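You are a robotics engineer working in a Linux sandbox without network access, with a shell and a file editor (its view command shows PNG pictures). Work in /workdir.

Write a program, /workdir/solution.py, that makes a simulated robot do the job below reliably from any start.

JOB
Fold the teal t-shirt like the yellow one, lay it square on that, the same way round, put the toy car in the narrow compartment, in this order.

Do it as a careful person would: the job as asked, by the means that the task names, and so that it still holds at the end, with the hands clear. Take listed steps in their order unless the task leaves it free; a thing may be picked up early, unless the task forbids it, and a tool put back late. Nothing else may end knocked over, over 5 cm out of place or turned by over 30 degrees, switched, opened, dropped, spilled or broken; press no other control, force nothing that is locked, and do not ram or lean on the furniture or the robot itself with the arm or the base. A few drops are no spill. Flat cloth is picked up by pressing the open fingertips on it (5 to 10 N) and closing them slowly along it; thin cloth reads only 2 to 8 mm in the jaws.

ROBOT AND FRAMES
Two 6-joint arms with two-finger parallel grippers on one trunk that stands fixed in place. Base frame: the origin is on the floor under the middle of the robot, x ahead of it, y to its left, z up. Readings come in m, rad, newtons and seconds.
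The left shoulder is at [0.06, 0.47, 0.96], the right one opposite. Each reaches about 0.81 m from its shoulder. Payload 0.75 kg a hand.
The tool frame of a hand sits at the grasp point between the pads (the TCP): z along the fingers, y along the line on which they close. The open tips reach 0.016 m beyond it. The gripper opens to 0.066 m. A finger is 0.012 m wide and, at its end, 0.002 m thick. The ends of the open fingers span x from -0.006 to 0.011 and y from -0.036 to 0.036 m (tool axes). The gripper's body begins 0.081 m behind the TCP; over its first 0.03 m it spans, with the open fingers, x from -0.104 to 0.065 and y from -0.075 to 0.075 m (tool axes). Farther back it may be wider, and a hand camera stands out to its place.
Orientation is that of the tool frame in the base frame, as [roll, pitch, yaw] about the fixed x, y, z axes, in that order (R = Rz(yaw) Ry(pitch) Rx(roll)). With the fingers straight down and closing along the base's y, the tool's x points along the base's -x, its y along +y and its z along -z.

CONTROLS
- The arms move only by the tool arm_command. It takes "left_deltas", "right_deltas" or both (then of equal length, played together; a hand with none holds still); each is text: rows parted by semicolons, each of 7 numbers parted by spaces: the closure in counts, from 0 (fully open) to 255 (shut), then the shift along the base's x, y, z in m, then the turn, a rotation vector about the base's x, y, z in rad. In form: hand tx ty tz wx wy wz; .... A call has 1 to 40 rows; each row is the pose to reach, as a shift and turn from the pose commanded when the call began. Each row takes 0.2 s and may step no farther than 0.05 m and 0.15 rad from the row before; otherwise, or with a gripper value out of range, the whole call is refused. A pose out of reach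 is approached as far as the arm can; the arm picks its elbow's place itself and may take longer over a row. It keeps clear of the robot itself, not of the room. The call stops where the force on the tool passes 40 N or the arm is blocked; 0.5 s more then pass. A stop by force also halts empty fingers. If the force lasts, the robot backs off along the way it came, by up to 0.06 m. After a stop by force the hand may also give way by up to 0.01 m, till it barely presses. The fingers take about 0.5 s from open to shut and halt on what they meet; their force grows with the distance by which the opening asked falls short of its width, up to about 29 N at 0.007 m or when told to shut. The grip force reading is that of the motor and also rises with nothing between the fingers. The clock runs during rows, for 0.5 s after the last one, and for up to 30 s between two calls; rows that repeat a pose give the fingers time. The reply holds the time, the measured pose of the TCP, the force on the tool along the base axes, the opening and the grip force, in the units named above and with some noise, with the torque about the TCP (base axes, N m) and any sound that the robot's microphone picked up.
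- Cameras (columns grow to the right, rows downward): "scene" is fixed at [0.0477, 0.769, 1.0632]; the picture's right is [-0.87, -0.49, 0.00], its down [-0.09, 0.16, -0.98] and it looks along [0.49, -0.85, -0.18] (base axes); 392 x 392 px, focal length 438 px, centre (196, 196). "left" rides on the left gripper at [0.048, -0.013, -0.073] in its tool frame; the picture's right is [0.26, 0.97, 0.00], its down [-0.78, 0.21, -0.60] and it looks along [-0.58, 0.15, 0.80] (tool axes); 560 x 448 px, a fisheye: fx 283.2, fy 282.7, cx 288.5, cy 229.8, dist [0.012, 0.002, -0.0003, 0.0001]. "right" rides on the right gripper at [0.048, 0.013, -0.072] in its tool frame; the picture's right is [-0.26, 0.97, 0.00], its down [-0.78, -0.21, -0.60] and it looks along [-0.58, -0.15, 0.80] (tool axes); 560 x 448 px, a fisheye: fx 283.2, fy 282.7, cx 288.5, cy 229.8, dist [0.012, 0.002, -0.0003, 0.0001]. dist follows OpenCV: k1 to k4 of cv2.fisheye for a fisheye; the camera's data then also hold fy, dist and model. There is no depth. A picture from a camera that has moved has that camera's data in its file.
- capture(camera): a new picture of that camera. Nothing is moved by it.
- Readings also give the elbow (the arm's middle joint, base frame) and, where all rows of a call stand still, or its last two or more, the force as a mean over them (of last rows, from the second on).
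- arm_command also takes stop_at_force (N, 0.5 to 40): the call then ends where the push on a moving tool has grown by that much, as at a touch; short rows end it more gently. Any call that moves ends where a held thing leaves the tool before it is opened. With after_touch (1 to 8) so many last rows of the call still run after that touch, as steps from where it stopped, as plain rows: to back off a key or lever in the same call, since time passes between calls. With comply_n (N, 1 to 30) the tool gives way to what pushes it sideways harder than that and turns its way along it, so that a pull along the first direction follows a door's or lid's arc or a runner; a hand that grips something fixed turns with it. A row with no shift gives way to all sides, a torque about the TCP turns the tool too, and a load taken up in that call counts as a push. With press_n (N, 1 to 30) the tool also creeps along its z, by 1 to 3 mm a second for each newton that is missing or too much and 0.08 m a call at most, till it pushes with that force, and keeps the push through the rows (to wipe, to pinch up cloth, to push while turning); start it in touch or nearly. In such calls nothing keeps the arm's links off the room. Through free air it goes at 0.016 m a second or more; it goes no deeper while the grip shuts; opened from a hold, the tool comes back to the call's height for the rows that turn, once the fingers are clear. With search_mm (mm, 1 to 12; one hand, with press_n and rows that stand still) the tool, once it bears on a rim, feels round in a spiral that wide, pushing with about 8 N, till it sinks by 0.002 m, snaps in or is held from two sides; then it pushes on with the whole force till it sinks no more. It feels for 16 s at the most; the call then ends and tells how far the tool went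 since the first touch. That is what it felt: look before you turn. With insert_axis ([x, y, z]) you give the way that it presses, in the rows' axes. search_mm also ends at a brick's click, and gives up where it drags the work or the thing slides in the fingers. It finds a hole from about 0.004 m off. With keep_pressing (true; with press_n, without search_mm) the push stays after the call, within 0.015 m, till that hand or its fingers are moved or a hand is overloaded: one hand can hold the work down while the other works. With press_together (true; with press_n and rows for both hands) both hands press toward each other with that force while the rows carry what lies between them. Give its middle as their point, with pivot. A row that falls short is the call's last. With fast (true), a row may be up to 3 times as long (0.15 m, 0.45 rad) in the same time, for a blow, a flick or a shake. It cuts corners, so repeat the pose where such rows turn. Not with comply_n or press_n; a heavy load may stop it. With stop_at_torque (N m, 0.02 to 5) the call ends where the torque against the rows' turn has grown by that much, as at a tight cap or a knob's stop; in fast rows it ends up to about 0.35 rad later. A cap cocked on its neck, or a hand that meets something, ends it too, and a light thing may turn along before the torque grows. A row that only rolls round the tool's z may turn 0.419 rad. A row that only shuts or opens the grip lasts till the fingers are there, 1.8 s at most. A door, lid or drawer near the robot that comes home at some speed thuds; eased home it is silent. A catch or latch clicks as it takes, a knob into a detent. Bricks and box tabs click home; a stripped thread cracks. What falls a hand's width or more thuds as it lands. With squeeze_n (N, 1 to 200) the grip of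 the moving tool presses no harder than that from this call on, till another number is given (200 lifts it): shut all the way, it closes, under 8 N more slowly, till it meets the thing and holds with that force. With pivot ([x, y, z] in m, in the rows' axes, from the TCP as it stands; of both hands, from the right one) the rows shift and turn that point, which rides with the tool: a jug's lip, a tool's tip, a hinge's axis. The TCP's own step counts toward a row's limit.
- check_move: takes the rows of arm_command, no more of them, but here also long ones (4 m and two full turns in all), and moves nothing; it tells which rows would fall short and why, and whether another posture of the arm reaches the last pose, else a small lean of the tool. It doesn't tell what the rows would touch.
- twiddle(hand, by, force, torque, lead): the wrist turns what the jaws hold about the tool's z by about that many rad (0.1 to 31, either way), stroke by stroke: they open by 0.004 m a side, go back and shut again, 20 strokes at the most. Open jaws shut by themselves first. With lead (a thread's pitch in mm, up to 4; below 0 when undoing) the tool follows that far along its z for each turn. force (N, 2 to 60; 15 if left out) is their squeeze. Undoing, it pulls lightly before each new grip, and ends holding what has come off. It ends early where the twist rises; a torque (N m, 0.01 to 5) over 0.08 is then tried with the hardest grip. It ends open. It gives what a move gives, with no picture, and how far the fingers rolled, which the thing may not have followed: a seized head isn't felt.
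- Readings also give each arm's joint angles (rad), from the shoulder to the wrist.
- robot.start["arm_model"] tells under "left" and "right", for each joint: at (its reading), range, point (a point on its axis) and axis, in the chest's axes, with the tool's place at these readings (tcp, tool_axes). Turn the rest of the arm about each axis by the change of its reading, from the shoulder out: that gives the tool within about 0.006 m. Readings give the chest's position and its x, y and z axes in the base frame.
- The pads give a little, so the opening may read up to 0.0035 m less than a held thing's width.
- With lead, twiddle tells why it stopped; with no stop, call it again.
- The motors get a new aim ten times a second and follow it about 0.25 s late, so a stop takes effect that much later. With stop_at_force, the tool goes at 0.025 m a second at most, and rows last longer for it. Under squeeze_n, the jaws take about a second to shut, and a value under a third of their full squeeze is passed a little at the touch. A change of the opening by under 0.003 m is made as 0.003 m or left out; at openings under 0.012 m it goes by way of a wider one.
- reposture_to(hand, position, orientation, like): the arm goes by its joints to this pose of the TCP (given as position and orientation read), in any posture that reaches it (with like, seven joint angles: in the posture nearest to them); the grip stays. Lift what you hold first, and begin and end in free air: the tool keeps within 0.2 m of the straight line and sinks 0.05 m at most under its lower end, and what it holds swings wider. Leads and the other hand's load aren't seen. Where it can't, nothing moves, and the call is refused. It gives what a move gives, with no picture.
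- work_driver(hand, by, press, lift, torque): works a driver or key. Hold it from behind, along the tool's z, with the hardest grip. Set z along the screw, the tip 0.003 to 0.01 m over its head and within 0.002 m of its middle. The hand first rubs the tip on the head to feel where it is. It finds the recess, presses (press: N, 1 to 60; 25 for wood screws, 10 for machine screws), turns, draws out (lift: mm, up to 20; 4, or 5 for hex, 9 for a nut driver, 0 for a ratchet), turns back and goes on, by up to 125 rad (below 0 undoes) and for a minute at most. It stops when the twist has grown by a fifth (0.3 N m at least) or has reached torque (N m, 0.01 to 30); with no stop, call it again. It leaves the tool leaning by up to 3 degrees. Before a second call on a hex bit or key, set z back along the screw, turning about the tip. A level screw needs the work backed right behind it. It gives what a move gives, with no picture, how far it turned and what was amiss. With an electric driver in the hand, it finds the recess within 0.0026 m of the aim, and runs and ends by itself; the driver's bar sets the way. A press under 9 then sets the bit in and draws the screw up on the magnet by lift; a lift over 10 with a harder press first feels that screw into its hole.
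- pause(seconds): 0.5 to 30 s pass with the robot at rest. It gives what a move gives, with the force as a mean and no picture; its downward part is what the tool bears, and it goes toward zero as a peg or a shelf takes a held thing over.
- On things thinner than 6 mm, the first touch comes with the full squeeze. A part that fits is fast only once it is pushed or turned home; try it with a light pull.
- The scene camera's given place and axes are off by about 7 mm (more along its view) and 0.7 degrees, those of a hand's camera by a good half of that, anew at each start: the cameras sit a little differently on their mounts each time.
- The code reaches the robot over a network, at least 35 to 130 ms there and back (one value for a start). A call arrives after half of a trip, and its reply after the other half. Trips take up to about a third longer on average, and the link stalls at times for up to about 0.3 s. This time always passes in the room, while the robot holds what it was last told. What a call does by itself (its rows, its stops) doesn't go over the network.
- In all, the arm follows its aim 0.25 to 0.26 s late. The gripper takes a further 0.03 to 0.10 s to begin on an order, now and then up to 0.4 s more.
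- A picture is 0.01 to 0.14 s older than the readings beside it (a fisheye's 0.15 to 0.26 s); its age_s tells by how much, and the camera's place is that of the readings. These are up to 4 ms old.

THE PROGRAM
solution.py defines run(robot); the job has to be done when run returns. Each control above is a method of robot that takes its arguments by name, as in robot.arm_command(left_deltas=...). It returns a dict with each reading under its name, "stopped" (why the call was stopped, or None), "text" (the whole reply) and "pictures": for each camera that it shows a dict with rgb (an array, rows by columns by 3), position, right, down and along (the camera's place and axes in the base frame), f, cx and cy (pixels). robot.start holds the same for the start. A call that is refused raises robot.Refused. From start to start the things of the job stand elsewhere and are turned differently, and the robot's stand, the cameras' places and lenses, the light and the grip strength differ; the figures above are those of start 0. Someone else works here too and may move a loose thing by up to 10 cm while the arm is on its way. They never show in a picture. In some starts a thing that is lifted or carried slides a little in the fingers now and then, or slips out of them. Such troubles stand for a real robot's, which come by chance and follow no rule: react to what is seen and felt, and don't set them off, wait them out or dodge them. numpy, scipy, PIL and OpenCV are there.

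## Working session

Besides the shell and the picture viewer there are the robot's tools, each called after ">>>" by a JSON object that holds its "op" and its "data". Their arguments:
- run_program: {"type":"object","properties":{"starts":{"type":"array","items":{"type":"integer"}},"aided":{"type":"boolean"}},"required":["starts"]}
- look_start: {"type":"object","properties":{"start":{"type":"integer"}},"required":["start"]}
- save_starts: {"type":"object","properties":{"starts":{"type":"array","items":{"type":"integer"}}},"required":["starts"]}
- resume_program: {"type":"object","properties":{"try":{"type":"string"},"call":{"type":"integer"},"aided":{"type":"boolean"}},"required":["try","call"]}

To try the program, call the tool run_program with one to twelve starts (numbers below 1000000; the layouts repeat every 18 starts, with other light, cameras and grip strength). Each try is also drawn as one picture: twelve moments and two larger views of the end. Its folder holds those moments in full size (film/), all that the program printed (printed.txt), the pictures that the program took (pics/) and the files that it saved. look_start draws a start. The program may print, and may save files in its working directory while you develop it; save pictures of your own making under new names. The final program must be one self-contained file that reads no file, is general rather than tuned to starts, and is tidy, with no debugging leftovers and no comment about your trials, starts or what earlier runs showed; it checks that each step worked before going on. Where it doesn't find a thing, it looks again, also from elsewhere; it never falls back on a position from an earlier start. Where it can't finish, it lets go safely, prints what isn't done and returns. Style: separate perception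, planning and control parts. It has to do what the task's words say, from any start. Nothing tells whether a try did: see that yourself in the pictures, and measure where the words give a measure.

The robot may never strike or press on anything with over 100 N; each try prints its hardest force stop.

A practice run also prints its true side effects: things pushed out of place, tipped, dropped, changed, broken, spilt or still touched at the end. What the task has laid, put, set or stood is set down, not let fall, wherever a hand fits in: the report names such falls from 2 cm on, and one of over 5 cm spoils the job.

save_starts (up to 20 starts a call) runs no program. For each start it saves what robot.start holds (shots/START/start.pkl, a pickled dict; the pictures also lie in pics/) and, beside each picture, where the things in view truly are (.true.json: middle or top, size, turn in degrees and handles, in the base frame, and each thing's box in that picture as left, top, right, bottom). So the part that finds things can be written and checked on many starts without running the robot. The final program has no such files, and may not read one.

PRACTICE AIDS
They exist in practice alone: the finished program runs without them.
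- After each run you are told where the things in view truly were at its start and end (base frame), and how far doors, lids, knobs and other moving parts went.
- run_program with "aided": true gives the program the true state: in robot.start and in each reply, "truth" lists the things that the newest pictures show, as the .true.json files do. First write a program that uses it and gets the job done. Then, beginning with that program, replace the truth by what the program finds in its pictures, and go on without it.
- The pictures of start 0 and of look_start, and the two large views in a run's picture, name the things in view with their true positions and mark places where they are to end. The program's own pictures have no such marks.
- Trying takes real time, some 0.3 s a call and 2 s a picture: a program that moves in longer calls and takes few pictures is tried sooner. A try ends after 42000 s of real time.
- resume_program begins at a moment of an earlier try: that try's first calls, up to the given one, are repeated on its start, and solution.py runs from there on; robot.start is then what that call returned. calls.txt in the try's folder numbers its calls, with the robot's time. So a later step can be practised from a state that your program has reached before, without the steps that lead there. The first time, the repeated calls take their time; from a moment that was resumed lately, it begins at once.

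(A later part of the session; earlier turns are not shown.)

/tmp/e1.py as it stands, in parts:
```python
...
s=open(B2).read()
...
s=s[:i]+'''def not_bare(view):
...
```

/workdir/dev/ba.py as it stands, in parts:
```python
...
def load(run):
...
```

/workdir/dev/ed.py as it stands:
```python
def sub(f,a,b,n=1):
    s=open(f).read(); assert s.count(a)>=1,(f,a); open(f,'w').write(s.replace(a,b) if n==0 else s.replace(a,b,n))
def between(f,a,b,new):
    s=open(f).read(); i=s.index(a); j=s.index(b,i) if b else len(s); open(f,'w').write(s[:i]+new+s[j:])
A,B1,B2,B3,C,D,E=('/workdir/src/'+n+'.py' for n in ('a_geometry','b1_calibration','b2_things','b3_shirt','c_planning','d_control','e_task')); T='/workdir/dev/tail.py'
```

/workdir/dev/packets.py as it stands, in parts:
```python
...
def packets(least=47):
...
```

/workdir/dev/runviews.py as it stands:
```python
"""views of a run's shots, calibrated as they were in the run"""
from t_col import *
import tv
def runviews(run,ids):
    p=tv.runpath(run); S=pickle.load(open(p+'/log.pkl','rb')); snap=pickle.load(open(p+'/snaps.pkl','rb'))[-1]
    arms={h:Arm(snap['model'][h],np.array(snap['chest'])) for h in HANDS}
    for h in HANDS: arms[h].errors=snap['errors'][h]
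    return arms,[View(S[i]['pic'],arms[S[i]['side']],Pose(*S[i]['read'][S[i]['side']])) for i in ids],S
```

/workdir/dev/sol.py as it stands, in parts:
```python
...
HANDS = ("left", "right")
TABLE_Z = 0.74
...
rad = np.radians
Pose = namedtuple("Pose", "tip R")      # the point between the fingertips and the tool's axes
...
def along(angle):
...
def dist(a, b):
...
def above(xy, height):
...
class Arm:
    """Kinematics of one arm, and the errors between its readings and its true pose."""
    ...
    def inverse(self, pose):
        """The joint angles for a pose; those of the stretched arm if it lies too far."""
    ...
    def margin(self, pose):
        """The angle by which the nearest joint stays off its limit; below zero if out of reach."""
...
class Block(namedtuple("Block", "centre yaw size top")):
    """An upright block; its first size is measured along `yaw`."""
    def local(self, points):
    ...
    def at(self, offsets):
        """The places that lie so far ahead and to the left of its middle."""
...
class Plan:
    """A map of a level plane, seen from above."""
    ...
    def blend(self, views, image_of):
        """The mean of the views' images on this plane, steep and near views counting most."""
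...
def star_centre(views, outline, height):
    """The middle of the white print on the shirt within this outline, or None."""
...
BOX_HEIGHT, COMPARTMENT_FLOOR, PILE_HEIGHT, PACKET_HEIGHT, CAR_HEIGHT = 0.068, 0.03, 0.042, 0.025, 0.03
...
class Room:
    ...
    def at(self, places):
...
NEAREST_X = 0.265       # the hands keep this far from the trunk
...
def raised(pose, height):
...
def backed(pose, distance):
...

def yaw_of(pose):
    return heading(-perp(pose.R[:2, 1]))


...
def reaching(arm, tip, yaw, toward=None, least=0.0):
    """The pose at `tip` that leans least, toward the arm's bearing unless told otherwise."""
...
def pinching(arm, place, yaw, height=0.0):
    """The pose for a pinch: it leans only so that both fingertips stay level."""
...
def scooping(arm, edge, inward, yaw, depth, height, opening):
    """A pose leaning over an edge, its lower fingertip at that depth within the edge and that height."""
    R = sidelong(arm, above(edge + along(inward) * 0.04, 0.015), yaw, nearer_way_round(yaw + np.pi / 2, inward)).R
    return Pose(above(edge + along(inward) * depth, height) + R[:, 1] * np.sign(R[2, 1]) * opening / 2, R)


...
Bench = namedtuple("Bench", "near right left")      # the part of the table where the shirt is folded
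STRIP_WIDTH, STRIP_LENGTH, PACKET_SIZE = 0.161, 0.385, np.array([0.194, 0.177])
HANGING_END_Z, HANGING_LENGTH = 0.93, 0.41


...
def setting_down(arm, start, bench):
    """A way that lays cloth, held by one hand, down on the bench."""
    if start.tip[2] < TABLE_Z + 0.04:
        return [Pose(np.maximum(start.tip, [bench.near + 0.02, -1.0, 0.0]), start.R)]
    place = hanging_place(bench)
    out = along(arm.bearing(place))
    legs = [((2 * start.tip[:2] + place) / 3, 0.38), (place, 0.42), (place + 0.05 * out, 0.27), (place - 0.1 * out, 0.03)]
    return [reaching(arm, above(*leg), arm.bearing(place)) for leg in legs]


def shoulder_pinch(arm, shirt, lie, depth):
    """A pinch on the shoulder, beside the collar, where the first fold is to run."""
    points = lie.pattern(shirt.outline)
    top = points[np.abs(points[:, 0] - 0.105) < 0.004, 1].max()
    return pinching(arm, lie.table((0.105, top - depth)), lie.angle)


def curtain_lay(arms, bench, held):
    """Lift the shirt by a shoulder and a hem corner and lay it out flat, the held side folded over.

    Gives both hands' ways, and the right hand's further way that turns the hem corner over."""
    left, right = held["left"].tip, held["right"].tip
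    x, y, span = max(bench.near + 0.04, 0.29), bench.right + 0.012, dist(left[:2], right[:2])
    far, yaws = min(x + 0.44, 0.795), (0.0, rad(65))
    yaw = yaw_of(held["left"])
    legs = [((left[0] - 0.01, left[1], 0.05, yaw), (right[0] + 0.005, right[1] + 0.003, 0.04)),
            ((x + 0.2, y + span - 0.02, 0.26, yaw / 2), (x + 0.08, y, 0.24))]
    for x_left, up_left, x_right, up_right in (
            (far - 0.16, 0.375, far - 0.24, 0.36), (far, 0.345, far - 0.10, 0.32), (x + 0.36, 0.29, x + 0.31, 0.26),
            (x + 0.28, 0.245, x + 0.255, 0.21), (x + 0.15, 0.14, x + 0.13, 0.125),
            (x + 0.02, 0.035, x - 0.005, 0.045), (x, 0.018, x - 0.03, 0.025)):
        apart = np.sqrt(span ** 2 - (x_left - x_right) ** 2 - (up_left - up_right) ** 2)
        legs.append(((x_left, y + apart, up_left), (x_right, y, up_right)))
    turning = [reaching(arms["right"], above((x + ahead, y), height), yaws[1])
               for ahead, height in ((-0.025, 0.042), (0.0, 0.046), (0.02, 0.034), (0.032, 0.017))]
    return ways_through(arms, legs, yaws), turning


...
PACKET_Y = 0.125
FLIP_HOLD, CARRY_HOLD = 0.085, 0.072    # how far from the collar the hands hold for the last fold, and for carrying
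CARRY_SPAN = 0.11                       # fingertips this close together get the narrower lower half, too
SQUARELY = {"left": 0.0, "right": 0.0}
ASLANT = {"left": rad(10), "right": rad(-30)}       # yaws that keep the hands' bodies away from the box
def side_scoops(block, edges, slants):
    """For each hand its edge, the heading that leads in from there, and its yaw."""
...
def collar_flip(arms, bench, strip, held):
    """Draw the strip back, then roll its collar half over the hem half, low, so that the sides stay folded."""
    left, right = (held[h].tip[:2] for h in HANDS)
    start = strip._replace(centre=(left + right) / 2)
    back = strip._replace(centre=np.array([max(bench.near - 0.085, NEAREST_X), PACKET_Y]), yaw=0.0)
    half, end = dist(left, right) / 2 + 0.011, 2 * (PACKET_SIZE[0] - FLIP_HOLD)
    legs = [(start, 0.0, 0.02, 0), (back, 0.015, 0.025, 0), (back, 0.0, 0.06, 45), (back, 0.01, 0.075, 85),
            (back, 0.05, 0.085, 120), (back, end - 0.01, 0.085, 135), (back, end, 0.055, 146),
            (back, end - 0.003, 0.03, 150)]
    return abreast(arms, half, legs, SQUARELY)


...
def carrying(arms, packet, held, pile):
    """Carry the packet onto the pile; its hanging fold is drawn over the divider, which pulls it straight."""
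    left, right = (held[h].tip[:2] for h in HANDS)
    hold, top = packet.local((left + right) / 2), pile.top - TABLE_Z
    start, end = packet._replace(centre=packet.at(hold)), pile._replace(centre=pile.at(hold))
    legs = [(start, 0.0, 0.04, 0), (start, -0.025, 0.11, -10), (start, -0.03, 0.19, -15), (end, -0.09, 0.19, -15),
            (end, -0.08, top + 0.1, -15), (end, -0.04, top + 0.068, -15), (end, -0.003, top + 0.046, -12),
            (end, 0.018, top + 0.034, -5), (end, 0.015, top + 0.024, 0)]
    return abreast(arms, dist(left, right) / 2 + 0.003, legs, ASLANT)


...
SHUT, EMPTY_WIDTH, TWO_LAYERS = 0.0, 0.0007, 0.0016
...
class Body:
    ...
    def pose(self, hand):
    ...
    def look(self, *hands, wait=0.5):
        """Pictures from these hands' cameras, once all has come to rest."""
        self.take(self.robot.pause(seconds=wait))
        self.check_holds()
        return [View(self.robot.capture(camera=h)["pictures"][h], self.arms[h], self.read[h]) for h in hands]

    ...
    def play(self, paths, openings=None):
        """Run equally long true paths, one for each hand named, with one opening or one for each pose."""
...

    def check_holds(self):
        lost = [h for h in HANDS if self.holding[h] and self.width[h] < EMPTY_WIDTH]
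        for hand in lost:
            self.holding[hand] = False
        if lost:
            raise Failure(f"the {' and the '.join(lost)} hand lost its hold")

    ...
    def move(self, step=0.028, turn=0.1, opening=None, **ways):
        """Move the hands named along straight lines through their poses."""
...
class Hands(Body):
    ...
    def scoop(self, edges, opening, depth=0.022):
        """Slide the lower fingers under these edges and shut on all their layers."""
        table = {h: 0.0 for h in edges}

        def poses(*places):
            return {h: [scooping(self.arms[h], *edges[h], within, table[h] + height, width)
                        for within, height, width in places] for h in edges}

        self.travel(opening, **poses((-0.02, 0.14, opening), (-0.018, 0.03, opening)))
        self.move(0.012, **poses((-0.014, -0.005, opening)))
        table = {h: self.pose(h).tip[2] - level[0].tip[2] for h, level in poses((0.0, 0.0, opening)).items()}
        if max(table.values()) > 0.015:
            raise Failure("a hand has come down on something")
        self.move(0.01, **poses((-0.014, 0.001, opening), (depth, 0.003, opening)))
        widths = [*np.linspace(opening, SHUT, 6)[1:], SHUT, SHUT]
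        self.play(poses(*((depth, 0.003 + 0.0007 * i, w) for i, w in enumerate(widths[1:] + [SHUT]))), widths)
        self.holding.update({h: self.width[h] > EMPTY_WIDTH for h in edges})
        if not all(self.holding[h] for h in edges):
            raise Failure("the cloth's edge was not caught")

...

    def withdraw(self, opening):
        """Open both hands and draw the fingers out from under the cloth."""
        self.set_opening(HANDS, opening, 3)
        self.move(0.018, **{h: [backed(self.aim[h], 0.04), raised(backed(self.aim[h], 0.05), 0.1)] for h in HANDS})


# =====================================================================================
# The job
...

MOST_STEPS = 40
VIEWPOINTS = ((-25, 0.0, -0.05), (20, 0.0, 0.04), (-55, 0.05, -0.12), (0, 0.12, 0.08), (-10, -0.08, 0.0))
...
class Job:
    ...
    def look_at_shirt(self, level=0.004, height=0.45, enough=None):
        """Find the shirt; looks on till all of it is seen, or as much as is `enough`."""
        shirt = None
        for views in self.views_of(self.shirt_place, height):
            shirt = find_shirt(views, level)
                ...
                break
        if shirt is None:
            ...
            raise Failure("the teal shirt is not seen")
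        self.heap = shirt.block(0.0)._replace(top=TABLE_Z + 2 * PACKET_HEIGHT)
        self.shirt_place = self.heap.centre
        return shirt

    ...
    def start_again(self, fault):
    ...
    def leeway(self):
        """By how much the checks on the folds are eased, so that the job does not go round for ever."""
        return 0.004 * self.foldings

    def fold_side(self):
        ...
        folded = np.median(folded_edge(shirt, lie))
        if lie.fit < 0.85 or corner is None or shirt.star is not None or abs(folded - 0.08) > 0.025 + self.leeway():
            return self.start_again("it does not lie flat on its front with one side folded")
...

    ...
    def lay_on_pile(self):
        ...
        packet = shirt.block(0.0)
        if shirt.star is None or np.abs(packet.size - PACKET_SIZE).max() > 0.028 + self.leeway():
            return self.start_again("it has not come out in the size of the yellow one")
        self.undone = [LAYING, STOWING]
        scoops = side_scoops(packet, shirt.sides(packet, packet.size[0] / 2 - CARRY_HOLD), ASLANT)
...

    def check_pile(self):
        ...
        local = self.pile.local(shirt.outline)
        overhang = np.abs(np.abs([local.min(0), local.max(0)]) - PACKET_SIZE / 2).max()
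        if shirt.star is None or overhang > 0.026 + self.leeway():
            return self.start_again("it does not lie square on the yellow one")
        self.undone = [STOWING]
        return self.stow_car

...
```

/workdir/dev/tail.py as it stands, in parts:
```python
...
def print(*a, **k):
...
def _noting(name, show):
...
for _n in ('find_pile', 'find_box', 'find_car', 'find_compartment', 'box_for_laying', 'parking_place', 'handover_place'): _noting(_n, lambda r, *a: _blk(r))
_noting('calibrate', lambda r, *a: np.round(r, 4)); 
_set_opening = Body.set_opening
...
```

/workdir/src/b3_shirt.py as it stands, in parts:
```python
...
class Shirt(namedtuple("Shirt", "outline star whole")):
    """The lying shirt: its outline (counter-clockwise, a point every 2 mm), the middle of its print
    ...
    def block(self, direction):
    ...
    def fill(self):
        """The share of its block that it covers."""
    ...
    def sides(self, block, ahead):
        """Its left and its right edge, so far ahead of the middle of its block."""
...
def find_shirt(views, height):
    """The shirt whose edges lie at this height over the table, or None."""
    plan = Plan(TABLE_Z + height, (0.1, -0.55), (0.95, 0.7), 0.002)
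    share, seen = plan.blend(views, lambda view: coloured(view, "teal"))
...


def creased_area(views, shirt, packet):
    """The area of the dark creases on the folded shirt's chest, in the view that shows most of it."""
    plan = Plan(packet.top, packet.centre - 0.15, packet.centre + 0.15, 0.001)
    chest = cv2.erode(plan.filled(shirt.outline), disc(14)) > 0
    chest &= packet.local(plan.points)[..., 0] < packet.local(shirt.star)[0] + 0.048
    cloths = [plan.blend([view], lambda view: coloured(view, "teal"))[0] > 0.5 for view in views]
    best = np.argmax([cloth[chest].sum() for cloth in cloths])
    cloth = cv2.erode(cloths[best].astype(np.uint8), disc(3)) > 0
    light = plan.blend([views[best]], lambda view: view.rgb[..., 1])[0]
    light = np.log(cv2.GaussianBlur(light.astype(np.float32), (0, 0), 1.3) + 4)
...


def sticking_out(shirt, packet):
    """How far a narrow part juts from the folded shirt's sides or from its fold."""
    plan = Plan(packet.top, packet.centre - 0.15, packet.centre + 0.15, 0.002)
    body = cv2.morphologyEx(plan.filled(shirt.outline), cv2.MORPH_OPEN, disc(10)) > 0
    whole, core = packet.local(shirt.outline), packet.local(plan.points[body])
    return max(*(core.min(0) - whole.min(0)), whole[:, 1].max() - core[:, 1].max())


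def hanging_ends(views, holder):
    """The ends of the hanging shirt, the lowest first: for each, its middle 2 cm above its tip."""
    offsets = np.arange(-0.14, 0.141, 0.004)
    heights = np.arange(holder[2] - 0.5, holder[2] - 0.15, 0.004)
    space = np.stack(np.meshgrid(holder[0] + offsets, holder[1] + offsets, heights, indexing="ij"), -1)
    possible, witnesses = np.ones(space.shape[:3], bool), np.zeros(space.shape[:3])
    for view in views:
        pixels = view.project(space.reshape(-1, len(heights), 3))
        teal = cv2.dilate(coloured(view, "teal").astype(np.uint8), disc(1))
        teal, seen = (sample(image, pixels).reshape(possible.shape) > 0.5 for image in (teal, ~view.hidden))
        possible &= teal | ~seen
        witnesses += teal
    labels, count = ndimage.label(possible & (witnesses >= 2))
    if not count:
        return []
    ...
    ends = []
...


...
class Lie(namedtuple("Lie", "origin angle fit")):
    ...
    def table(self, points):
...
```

```bash
cd /workdir/dev; python3 - <<'E'
from ed import *
between(B3,'def sticking_out','def hanging_ends','''def sticking_out(shirt, packet):
    """How far a part juts from either side of the folded shirt."""
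    edges = np.abs([packet.local(shirt.sides(packet, share * packet.size[0]))[:, 1]
                    for share in np.linspace(-0.45, 0.45, 19)])
    return (edges.max(0) - np.percentile(edges, 65, axis=0)).max()


def packet_fault(views, shirt, packet, leeway):
    """What keeps the folded shirt from being neat, or None."""
    if shirt.star is None:
        return "its front is not on top"
    star = packet.local(shirt.star)
    faults = {"it is not of the yellow one's size": np.abs(packet.size - PACKET_SIZE).max() - 0.02,
              "its collar is tucked in": star[0] + STAR_TO_COLLAR - packet.size[0] / 2 - 0.015,
              "its collar is off the middle": abs(star[1]) - 0.02,
              "a part of it sticks out": sticking_out(shirt, packet) - 0.014,
              "it is creased": creased_area(views, shirt, packet) / CREASE_LENGTH - 0.006}
    worst = max(faults, key=faults.get)
    return worst if faults[worst] > leeway else None


''')
sub(B3,'''def creased_area(''','''PACKET_SIZE, STAR_TO_COLLAR, CREASE_LENGTH = np.array([0.195, 0.18]), 0.111, 0.04


def creased_area(''')
sub(C,"STRIP_WIDTH, STRIP_LENGTH, PACKET_SIZE = 0.161, 0.385, np.array([0.194, 0.177])","STRIP_WIDTH, STRIP_LENGTH = 0.161, 0.385")
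sub(C,'''    top = points[np.abs(points[:, 0] - 0.105) < 0.004, 1].max()
    return pinching(arm, lie.table((0.105, top - depth)), lie.angle)''','''    top = points[np.abs(points[:, 0] - FIRST_CREASE) < 0.004, 1].max()
    return pinching(arm, lie.table((FIRST_CREASE, top - depth)), lie.angle)''')
sub(C,"HANGING_END_Z, HANGING_LENGTH = 0.93, 0.41","HANGING_END_Z, HANGING_LENGTH = 0.93, 0.41\nFIRST_CREASE, STRETCH = 0.1, 0.01")
sub(C,"bench.right + 0.012, dist(left[:2], right[:2])","bench.right + 0.012, dist(left[:2], right[:2]) + STRETCH")
sub(C,'''            (far - 0.16, 0.375, far - 0.24, 0.36), (far, 0.345, far - 0.10, 0.32), (x + 0.36, 0.29, x + 0.31, 0.26),
            (x + 0.28, 0.245, x + 0.255, 0.21), (x + 0.15, 0.14, x + 0.13, 0.125),''','''            (far - 0.16, 0.385, far - 0.24, 0.37), (far, 0.368, far - 0.10, 0.345), (x + 0.37, 0.31, x + 0.315, 0.28),
            (x + 0.28, 0.245, x + 0.255, 0.21), (x + 0.15, 0.14, x + 0.13, 0.125),''')
sub(C,"if start.tip[2] < TABLE_Z + 0.04:","if start.tip[2] < TABLE_Z + 0.06:")
sub(C,"FLIP_HOLD, CARRY_HOLD = 0.085, 0.072 ","FLIP_HOLD, CARRY_HOLD = 0.068, 0.072 ")
sub(C,"max(bench.near - 0.085, NEAREST_X)","max(bench.near - 0.1, NEAREST_X)")
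sub(C,"start, end = packet._replace(centre=packet.at(hold)), pile._replace(centre=pile.at(hold))","start, end = packet._replace(centre=packet.at(hold)), pile._replace(centre=pile.at(hold), yaw=pile.yaw + rad(3))")
# control
sub(D,'''            self.check_holds()
            done, stops''','''            self.check_holds(trouble if "left the tool" in (trouble or "") else "")
            done, stops''')
sub(D,'''    def check_holds(self):
        lost = [h for h in HANDS if self.holding[h] and self.width[h] < EMPTY_WIDTH]''','''    def check_holds(self, slip=""):
        lost = [h for h in HANDS if self.holding[h] and (self.width[h] < EMPTY_WIDTH or h + " hand" in slip)]''')
sub(D,'''        self.move(0.012, **poses((-0.014, -0.005, opening)))''','''        self.move(0.006, **poses((-0.014, -0.002, opening)))''')
sub(D,'''        if max(table.values()) > 0.015:''','''        if self.adrift or max(table.values()) > 0.015:''')
sub(D,"poses((-0.014, 0.001, opening), (depth, 0.003, opening))","poses((-0.014, 0.0, opening), (depth, 0.002, opening))")
between(D,'    def withdraw',None,'''    def withdraw(self, opening):
        """Open both hands, the lower fingers staying where they are, and draw them out from under the cloth."""
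        widths = [*np.linspace(max(self.width.values()), opening, 5)[1:], opening]
        self.holding.update({h: False for h in HANDS})
        self.play({h: [opened(self.aim[h], width - self.width[h]) for width in widths] for h in HANDS}, widths)
        self.move(0.018, **{h: [backed(self.aim[h], 0.06), raised(backed(self.aim[h], 0.06), 0.08)] for h in HANDS})
''')
sub(C,'''def yaw_of(pose):''','''def opened(pose, opening):
    """Where the hand must be for its lower finger to stay in place as it opens by so much."""
    return Pose(pose.tip + pose.R[:, 1] * np.sign(pose.R[2, 1]) * opening / 2, pose.R)


def yaw_of(pose):''')
sub(C,"return Pose(above(edge + along(inward) * depth, height) + R[:, 1] * np.sign(R[2, 1]) * opening / 2, R)","return opened(Pose(above(edge + along(inward) * depth, height), R), opening)")
# task
sub(E,"MOST_STEPS = 40","MOST_STEPS = 70")
sub(E,"return 0.004 * self.foldings","return 0.002 * max(self.foldings - 1, 0)")
sub(E,"if lie.fit < 0.85 or corner","if lie.fit < 0.8 or corner")
sub(E,'''        self.heap = shirt.block(0.0)._replace(top=TABLE_Z + 2 * PACKET_HEIGHT)
''','''        self.heap = shirt.block(0.0)._replace(top=TABLE_Z + 2 * PACKET_HEIGHT)
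''')
E
grep -n "Shirt(" ../src/*.py; grep -n "left the tool" -r /workdir/runs/0[45]*/log.txt | cut -c1-150
```

```text
../src/b3_shirt.py:8:class Shirt(namedtuple("Shirt", "outline star whole")):
../src/b3_shirt.py:54:    return Shirt(outline, star_centre(views, outline, TABLE_Z + height), bool(seen[rim > 0].all()))
/workdir/runs/047_start3/log.txt:122:NOTE STOP 174.3 stopped in row 5 (right hand): the held thing left the tool; the commanded pose is now the measur
/workdir/runs/048_start3/log.txt:53:NOTE STOP 69.2 stopped in row 5 (right hand): the held thing left the tool; the commanded pose is now the measured
/workdir/runs/048_start3/log.txt:72:NOTE STOP 87.8 stopped in row 5 (right hand): the held thing left the tool; the commanded pose is now the measured
/workdir/runs/052_start21/log.txt:203:NOTE STOP 290.3 stopped in row 3 (right hand): the held thing left the tool; the commanded pose is now the measu
/workdir/runs/052_start28/log.txt:131:NOTE STOP 190.5 stopped in row 4 (left hand): the held thing left the tool; the commanded pose is now the measur
```

```bash
cd /workdir/dev; sed -n 122,140p ../runs/052_start28/log.txt | cut -c1-170; python3 - <<'E'
from ed import *
sub(B3,'''class Shirt(namedtuple("Shirt", "outline star whole")):
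    """The lying shirt: its outline (counter-clockwise, a point every 2 mm), the middle of its print
    if that shows, and whether all of the outline was in sight."""''','''class Shirt(namedtuple("Shirt", "outline z star whole views")):
    """The lying shirt: its outline (counter-clockwise, a point every 2 mm) and that line's height, the middle of
    its print if that shows, whether all of the outline was in sight, and the pictures that it was found in."""''')
sub(B3,'''    return Shirt(outline, star_centre(views, outline, TABLE_Z + height), bool(seen[rim > 0].all()))''','''    return Shirt(outline, z, star_centre(views, outline, z), bool(seen[rim > 0].all()), list(views))''')
sub(B3,'''    plan = Plan(TABLE_Z + height, (0.1, -0.55), (0.95, 0.7), 0.002)''','''    z = TABLE_Z + height
    plan = Plan(z, (0.1, -0.55), (0.95, 0.7), 0.002)''')
sub(B3,"def creased_area(views, shirt, packet):","def creased_area(shirt, packet):")
sub(B3,"plan = Plan(packet.top, packet.centre - 0.15, packet.centre + 0.15, 0.001)","plan = Plan(shirt.z, packet.centre - 0.15, packet.centre + 0.15, 0.001)")
sub(B3,'''> 0.5 for view in views]
    best''','''> 0.5 for view in shirt.views]
    best''')
sub(B3,"plan.blend([views[best]]","plan.blend([shirt.views[best]]")
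sub(B3,"def packet_fault(views, shirt, packet, leeway):","def packet_fault(shirt, packet, leeway):")
sub(B3,"creased_area(views, shirt, packet) /","creased_area(shirt, packet) /")
sub(E,'''        if shirt.star is None or np.abs(packet.size - PACKET_SIZE).max() > 0.028 + self.leeway():
            return self.start_again("it has not come out in the size of the yellow one")
''','''        fault = packet_fault(shirt, packet, self.leeway() + 0.004)
        if fault:
            return self.start_again(fault)
''')
sub(E,'''        overhang = np.abs(np.abs([local.min(0), local.max(0)]) - PACKET_SIZE / 2).max()
        if shirt.star is None or overhang > 0.026 + self.leeway():
            return self.start_again("it does not lie square on the yellow one")
''','''        fault = packet_fault(shirt, shirt.block(self.pile.yaw), self.leeway())
        if np.abs(np.abs([local.min(0), local.max(0)]) - PACKET_SIZE / 2).max() > 0.023 + self.leeway():
            fault = "it does not lie square on the yellow one"
        if fault:
            return self.start_again(fault)
''')
sub(T,"_noting('calibrate'","_noting('packet_fault', lambda r, s, p, *a: f'{r} size={p.size.round(3)} star={p.local(s.star).round(3)} out={sticking_out(s,p):.3f} creases={creased_area(s,p)*1e6:.0f}')\n_noting('calibrate'")
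E
cat > t_pack3.py <<'E'
from packets import *
for run,step,ids in packets(int(sys.argv[1])):
    arms,V,S=runviews(run,ids)
    h=0.018 if step=='lay_on_pile' else PILE_HEIGHT+PACKET_HEIGHT
    sh=find_shirt(V,h); b=sh.block(0.0)
    if sh.star is None: print(run,step,'no star'); continue
    st=b.local(sh.star)
    print(run.ljust(12),step[:1],b.size.round(3),'fill %.2f'%sh.fill(),'star',st.round(3),'reach %.3f'%(b.size[0]/2-st[0]),'creases %.0f'%(creased_area(sh,b)*1e6),'out %.3f'%sticking_out(sh,b),packet_fault(sh,b,0.004*(step[0]=='l')))
E
python3 t_pack3.py 47
cat > t_m.py <<'E'
from h import *
S=pickle.load(open('/workdir/shots/0/start.pkl','rb')); arms={h:Arm(S['arm_model'][h],np.array(S['chest position'])) for h in HANDS}
def ms(W): return {h:[round(arms[h].margin(p),2) for p in W[h]] for h in W}
for near in (0.235,0.285,0.335):
    bench=Bench(near,-0.05,0.47); print('near',near)
    x=np.clip(near+0.015,0.27,0.35)
    held={'left':pinching(arms['left'],np.array([x+0.25,0.19]),rad(-50)),'right':reaching(arms['right'],above((x,0.0),0.02),rad(60))}
    W,t=curtain_lay(arms,bench,held); print(' curtain',ms(W))
    strip=Block(np.array([near+0.215,0.135]),rad(-11),np.array([0.38,0.16]),0.74)
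    sc=side_scoops(strip,strip.at([(FLIP_HOLD-0.19,0.08),(FLIP_HOLD-0.19,-0.08)]),SQUARELY)
    print(' scoop',ms({h:[scooping(arms[h],*sc[h],d,z,0.045) for d,z in((-0.02,0.14),(-0.014,0),(0.022,0))] for h in HANDS}))
    held={h:scooping(arms[h],*sc[h],0.022,0.008,0) for h in HANDS}; W=collar_flip(arms,bench,strip,held)
    for h in HANDS: W[h]+=[backed(W[h][-1],0.06),raised(backed(W[h][-1],0.06),0.08)]
    print(' flip',ms(W),W['right'][-3].tip)
    packet=Block(np.array([W['right'][-3].tip[0]+FLIP_HOLD-0.1,0.13]),0.0,np.array([0.195,0.18]),0.74)
    sc=side_scoops(packet,packet.at([(0.025,0.09),(0.025,-0.09)]),ASLANT)
    P={h:[scooping(arms[h],*sc[h],d,z,0.064) for d,z in((-0.02,0.14),(-0.014,0),(0.035,0))] for h in HANDS}
    print(' carry scoop',packet.centre,ms(P),[np.degrees(np.arccos(-p.R[2,2])).round() for p in P['right']])
E
python3 t_m.py
```

```text
NOTE folded_edge [75 76 78 78 78 77 74 72 71 74 76 78 78 79 77 76]
  #104 t=173.7 (1304s) pinch left tip=[0.6304 0.2106 0.7599] e=[-1.6  2.5 -6.8] eR=[0.2 0.9 0.1] w=0.023 m=0.20 F=[-4.5, 1.0, 4.8]
  #105 t=174.9 (1324s) move left tip=[0.6311 0.207  0.7429] e=[ 1.7 -0.5  1.4] eR=[-0.2  0.  -0. ] w=0.023 m=0.16 F=[5.7, -2.0, 10.0]
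  #106 t=181.9 (1500s) _logged_set left tip=[0.6315 0.2041 0.7431] e=[ 2.1 -3.4  1.5] eR=[-0.6 -0.5 -0.2] w=0.0021 m=0.16 F=[19.6, -7.5, 8.5]
NOTE SHUT {'left': (0.0021, [0.631, 0.204, 0.743])}
  #107 t=185.3 (1579s) pinch right tip=[ 0.5367 -0.062   0.7624] e=[-0.1 -2.8 -4.2] eR=[-0.5  0.2 -0.1] w=0.0299 m=0.21 F=[2.3, 3.2, 4.2]
  #108 t=186.7 (1605s) move right tip=[ 0.5355 -0.0571  0.7443] e=[2.1 2.3 5.3] eR=[ 0.4 -0.5 -0.3] w=0.0299 m=0.18 F=[5.3, 4.2, 9.2]
  #109 t=188.7 (1642s) _logged_set right tip=[ 0.5364 -0.0562  0.7441] e=[3.  3.3 5. ] eR=[ 0.7 -1.  -0.2] w=0.0032 m=0.18 F=[18.3, 15.4, 10.7]
NOTE SHUT {'right': (0.0032, [0.536, -0.056, 0.744])}
NOTE STOP 190.5 stopped in row 4 (left hand): the held thing left the tool; the commanded pose is now the measured one
  #111 t=194.3 (1715s) move left tip=[0.3993 0.2116 0.7798] e=[ 5.4 -1.8 15.7] eR=[-1.2  0.2 -0.9] w=0.0007 m=0.20 F=[2.3, 0.7, 4.8]
  #111 t=194.3 (1715s) move right tip=[ 0.4549 -0.0488  0.7651] e=[3.2 4.  7.1] eR=[ 0.7 -0.7 -0.2] w=0.0018 m=0.16 F=[23.1, 24.1, -6.2]
  #112 t=196.2 (1733s) _logged_set left tip=[0.3986 0.2111 0.7796] e=[ 4.7 -2.4 15.4] eR=[-1.6  0.  -1.1] w=0.0248 m=0.56 F=[2.2, -0.8, 4.6]
  #112 t=196.2 (1733s) _logged_set right tip=[ 0.454  -0.0483  0.765 ] e=[2.3 4.6 7. ] eR=[ 0.9 -0.9 -0.1] w=0.0248 m=0.20 F=[23.9, 23.7, -5.6]
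  #113 t=197.6 (1736s) move left tip=[0.3982 0.2125 0.8748] e=[ 4.3 -1.  10.7] eR=[-1.   0.9 -0.5] w=0.0248 m=0.60 F=[-1.1, -0.8, -8.9]
  #113 t=197.6 (1736s) move right tip=[ 0.4555 -0.0465  0.867 ] e=[3.8 6.4 9. ] eR=[ 0.8 -0.9 -0.3] w=0.0248 m=0.24 F=[-2.1, -2.8, -8.2]
NOTE STEP fold_across after call 115 t=201.2 real=1741
  #116 t=202.8 (1742s) make_room_for right tip=[ 0.3011 -0.2499  0.9969] e=[ 1.   0.  -3.1] eR=[-0.6  0.7 -0.3] w=0.0655 m=0.59 F=[11.7, 10.4, 4.9]
  #117 t=204.7 (1744s) views_of left tip=[0.3874 0.1308 1.1357] e=[-0.8 -1.5 -2.5] eR=[ 0.   0.2 -0.1] w=0.0655 m=0.28 F=[-14.5, 15.6, -14.9]
047_start0   l [0.172 0.198] fill 0.86 star [-0.02  -0.003] reach 0.106 creases 0 out 0.004 None
048_start0   l [0.199 0.189] fill 0.86 star [-0.024  0.002] reach 0.124 creases 0 out 0.002 None
049_start16  l [0.189 0.194] fill 0.86 star [-0.017  0.008] reach 0.112 creases 21 out 0.002 None
050_start11  l [0.185 0.155] fill 0.88 star [-0.032  0.002] reach 0.125 creases 4 out 0.004 it is not of the yellow one's size
050_start11  c [0.178 0.164] fill 0.82 star [-0.037  0.004] reach 0.126 creases 0 out 0.003 None
050_start16  l [0.19  0.159] fill 0.84 star [-0.015  0.018] reach 0.110 creases 0 out 0.004 None
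050_start16  c [0.181 0.158] fill 0.88 star [-0.018  0.017] reach 0.108 creases 0 out 0.002 it is not of the yellow one's size
051_start1   l [0.193 0.174] fill 0.85 star [-0.011 -0.008] reach 0.107 creases 70 out 0.003 None
051_start1   c [0.191 0.195] fill 0.86 star [-0.007 -0.014] reach 0.102 creases 0 out 0.005 None
051_start10  l [0.188 0.195] fill 0.84 star [-0.012 -0.009] reach 0.107 creases 135 out 0.004 None
051_start10  c [0.194 0.198] fill 0.81 star [-0.003 -0.003] reach 0.100 creases 0 out 0.004 None
051_start17  l [0.195 0.191] fill 0.85 star [-0.022  0.005] reach 0.120 creases 0 out 0.004 None
051_start17  c [0.193 0.197] fill 0.85 star [-0.023  0.008] reach 0.120 creases 0 out 0.005 None
051_start5   l [0.198 0.187] fill 0.87 star [-0.011 -0.   ] reach 0.110 creases 13 out 0.003 None
052_start13  l [0.192 0.169] fill 0.87 star [-0.018  0.013] reach 0.114 creases 87 out 0.006 None
052_start13  c [0.186 0.167] fill 0.88 star [-0.018  0.011] reach 0.111 creases 132 out 0.004 None
052_start18  l [0.173 0.195] fill 0.89 star [-0.012  0.009] reach 0.099 creases 133 out 0.003 None
052_start18  c [0.19  0.193] fill 0.83 star [-0.022  0.007] reach 0.117 creases 8 out 0.009 None
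052_start2   l [0.178 0.2  ] fill 0.86 star [-0.013  0.01 ] reach 0.102 creases 198 out 0.003 None
052_start2   c [0.168 0.201] fill 0.89 star [-0.007  0.007] reach 0.091 creases 4 out 0.004 it is not of the yellow one's size
052_start21  l [0.196 0.164] fill 0.84 star [-0.004  0.001] reach 0.103 creases 274 out 0.005 None
052_start21  c [0.183 0.172] fill 0.85 star [-0.013  0.004] reach 0.105 creases 20 out 0.006 None
052_start23  l [0.178 0.162] fill 0.81 star [-0.02   0.007] reach 0.109 creases 667 out 0.008 it is creased
052_start23  c [0.169 0.165] fill 0.77 star [-0.024  0.007] reach 0.109 creases 462 out 0.007 it is not of the yellow one's size
052_start6   l [0.168 0.174] fill 0.89 star [-0.021  0.016] reach 0.105 creases 603 out 0.004 it is creased
052_start6   c [0.153 0.166] fill 0.88 star [-0.02  0.02] reach 0.096 creases 465 out 0.002 it is not of the yellow one's size
near 0.235
 curtain {'left': [0.43, 0.61, 0.22, 0.2, 0.22, 0.29, 0.9, 0.52, 0.44], 'right': [0.45, 0.47, 0.25, 0.25, 0.16, 0.19, 0.37, 0.56, 0.55]}
 scoop {'left': [0.9, 0.66, 0.62], 'right': [0.38, 0.14, 0.2]}
 flip {'left': [0.66, 0.49, 0.46, 0.48, 0.53, 0.58, 0.5, 0.45, 0.57, 0.59], 'right': [0.16, 0.24, 0.25, 0.29, 0.38, 0.13, 0.1, 0.11, 0.33, 0.18]} [0.516 0.056 0.77 ]
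 carry scoop [0.484 0.13 ] {'left': [0.79, 0.5, 0.46], 'right': [0.42, 0.19, 0.01]} [np.float64(41.0), np.float64(41.0), np.float64(41.0)]
near 0.285
 curtain {'left': [0.33, 0.52, 0.28, 0.24, 0.23, 0.26, 0.8, 0.57, 0.49], 'right': [0.4, 0.15, 0.28, 0.23, 0.2, 0.28, 0.21, 0.5, 0.5]}
 scoop {'left': [0.97, 0.63, 0.62], 'right': [0.48, 0.24, 0.25]}
 flip {'left': [0.64, 0.49, 0.46, 0.48, 0.53, 0.58, 0.5, 0.45, 0.57, 0.59], 'right': [0.26, 0.24, 0.25, 0.29, 0.38, 0.13, 0.1, 0.11, 0.33, 0.18]} [0.516 0.056 0.77 ]
 carry scoop [0.484 0.13 ] {'left': [0.79, 0.5, 0.46], 'right': [0.42, 0.19, 0.01]} [np.float64(41.0), np.float64(41.0), np.float64(41.0)]
near 0.335
 curtain {'left': [0.19, 0.26, 0.27, 0.25, 0.22, 0.28, 0.65, 0.65, 0.57], 'right': [0.3, 0.28, 0.2, 0.2, 0.15, 0.24, 0.24, 0.41, 0.43]}
 scoop {'left': [0.84, 0.53, 0.53], 'right': [0.52, 0.26, 0.14]}
 flip {'left': [0.55, 0.49, 0.46, 0.48, 0.53, 0.58, 0.5, 0.45, 0.57, 0.59], 'right': [0.25, 0.24, 0.25, 0.29, 0.38, 0.13, 0.1, 0.11, 0.33, 0.18]} [0.516 0.056 0.77 ]
 carry scoop [0.484 0.13 ] {'left': [0.79, 0.5, 0.46], 'right': [0.42, 0.19, 0.01]} [np.float64(41.0), np.float64(41.0), np.float64(41.0)]
```

```bash
cd /workdir/dev; cat >> t_m.py <<'E'
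print([arms['right'].inverse(p).round(2) for p in P['right']], arms['right'].limits.T)
E
python3 t_m.py | tail -3; cat build.sh; python3 layouts.py 2>/dev/null | head -22
```

```text
 carry scoop [0.484 0.13 ] {'left': [0.79, 0.5, 0.46], 'right': [0.42, 0.19, 0.01]} [np.float64(41.0), np.float64(41.0), np.float64(41.0)]
[array([0.79, 0.8 , 0.99, 0.23, 0.67, 1.18]), array([0.8 , 1.03, 1.02, 0.36, 0.41, 1.04]), array([0.86, 1.22, 0.64, 0.18, 0.58, 1.26])] [[-3.0543 -1.8151  0.2961 -3.0543 -1.8326 -3.0543]
 [ 3.0543  1.2217  3.1067  3.0543  2.1991  3.0543]]
#!/bin/bash
# build.sh            -> the clean program;  build.sh dev ['python lines'] -> with the harness
cd /workdir
python3 - "$@" <<'PY'
import glob,sys
s="\n\n".join(open(f).read() for f in sorted(glob.glob('/workdir/src/*.py')))
open('/workdir/dev/sol.py','w').write(s)
if len(sys.argv)>1: s+=open('/workdir/dev/tail.py').read()+"\n"+"\n".join(sys.argv[2:])+"\n"
compile(s,'solution','exec')
if len(sys.argv)<2 or sys.argv[1]!='none': open('/workdir/solution.py','w').write(s)
PY
```

```bash
cd /workdir/dev; python3 - <<'E'
from ed import *
sub(C,"above(edge + along(inward) * 0.04, 0.015)","above(edge + along(inward) * 0.05, 0.015)")
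E
python3 t_m.py | tail -3; python3 t_plan.py 0,1,3,6 | cut -c1-200; cd ..; dev/build.sh dev "OPTS['stop']=lambda n,h: time.time()-_T0>3000 and n=='spread' or time.time()-_T0>4500 and n in ('fold_side','fold_across','fetch')" "OPTS['scene']={}" "STRETCH=(0.008,0.016)[int(os.getcwd().split('start')[-1])%2]"
```

```text
 carry scoop [0.484 0.13 ] {'left': [0.79, 0.5, 0.46], 'right': [0.43, 0.17, 0.06]} [np.float64(44.0), np.float64(44.0), np.float64(44.0)]
[array([0.82, 0.75, 1.09, 0.12, 0.53, 1.26]), array([0.83, 1.  , 1.11, 0.21, 0.27, 1.17]), array([0.88, 1.16, 0.77, 0.04, 0.44, 1.38])] [[-3.0543 -1.8151  0.2961 -3.0543 -1.8326 -3.0543]
 [ 3.0543  1.2217  3.1067  3.0543  2.1991  3.0543]]
0 0.8s near 0.335 A 0.053 False off False lay [ 0.405 -0.225] 15.0 hand 0.017 room 0.108 0.048 rL 0.72 m [0.15, 0.18] lean [np.float64(41.0), np.float64(40.0)] B -0.096 [ 0.379 -0.024] 0.045 [0.394] 9
1 0.7s near 0.334 A 0.105 False off False lay [ 0.405 -0.225] 15.0 hand 0.019 room 0.11 0.037 rL 0.718 m [0.16, 0.18] lean [np.float64(41.0), np.float64(40.0)] B -0.013 [ 0.454 -0.436] 0.044 [0.057] 0
3 0.7s near 0.236 A 0.025 False off False lay [ 0.4   -0.235] 20.0 hand 0.015 room 0.082 0.044 rL 0.721 m [0.14, 0.18] lean [np.float64(41.0), np.float64(40.0)] B -0.102 [ 0.332 -0.08 ] 0.061 [0.375] 
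6 0.8s near 0.232 A 0.058 False off False lay [ 0.4   -0.235] 20.0 hand 0.016 room 0.17 0.049 rL 0.721 m [0.14, 0.18] lean [np.float64(41.0), np.float64(40.0)] B -0.051 [ 0.292 -0.46 ] 0.062 [0.108] 1
```

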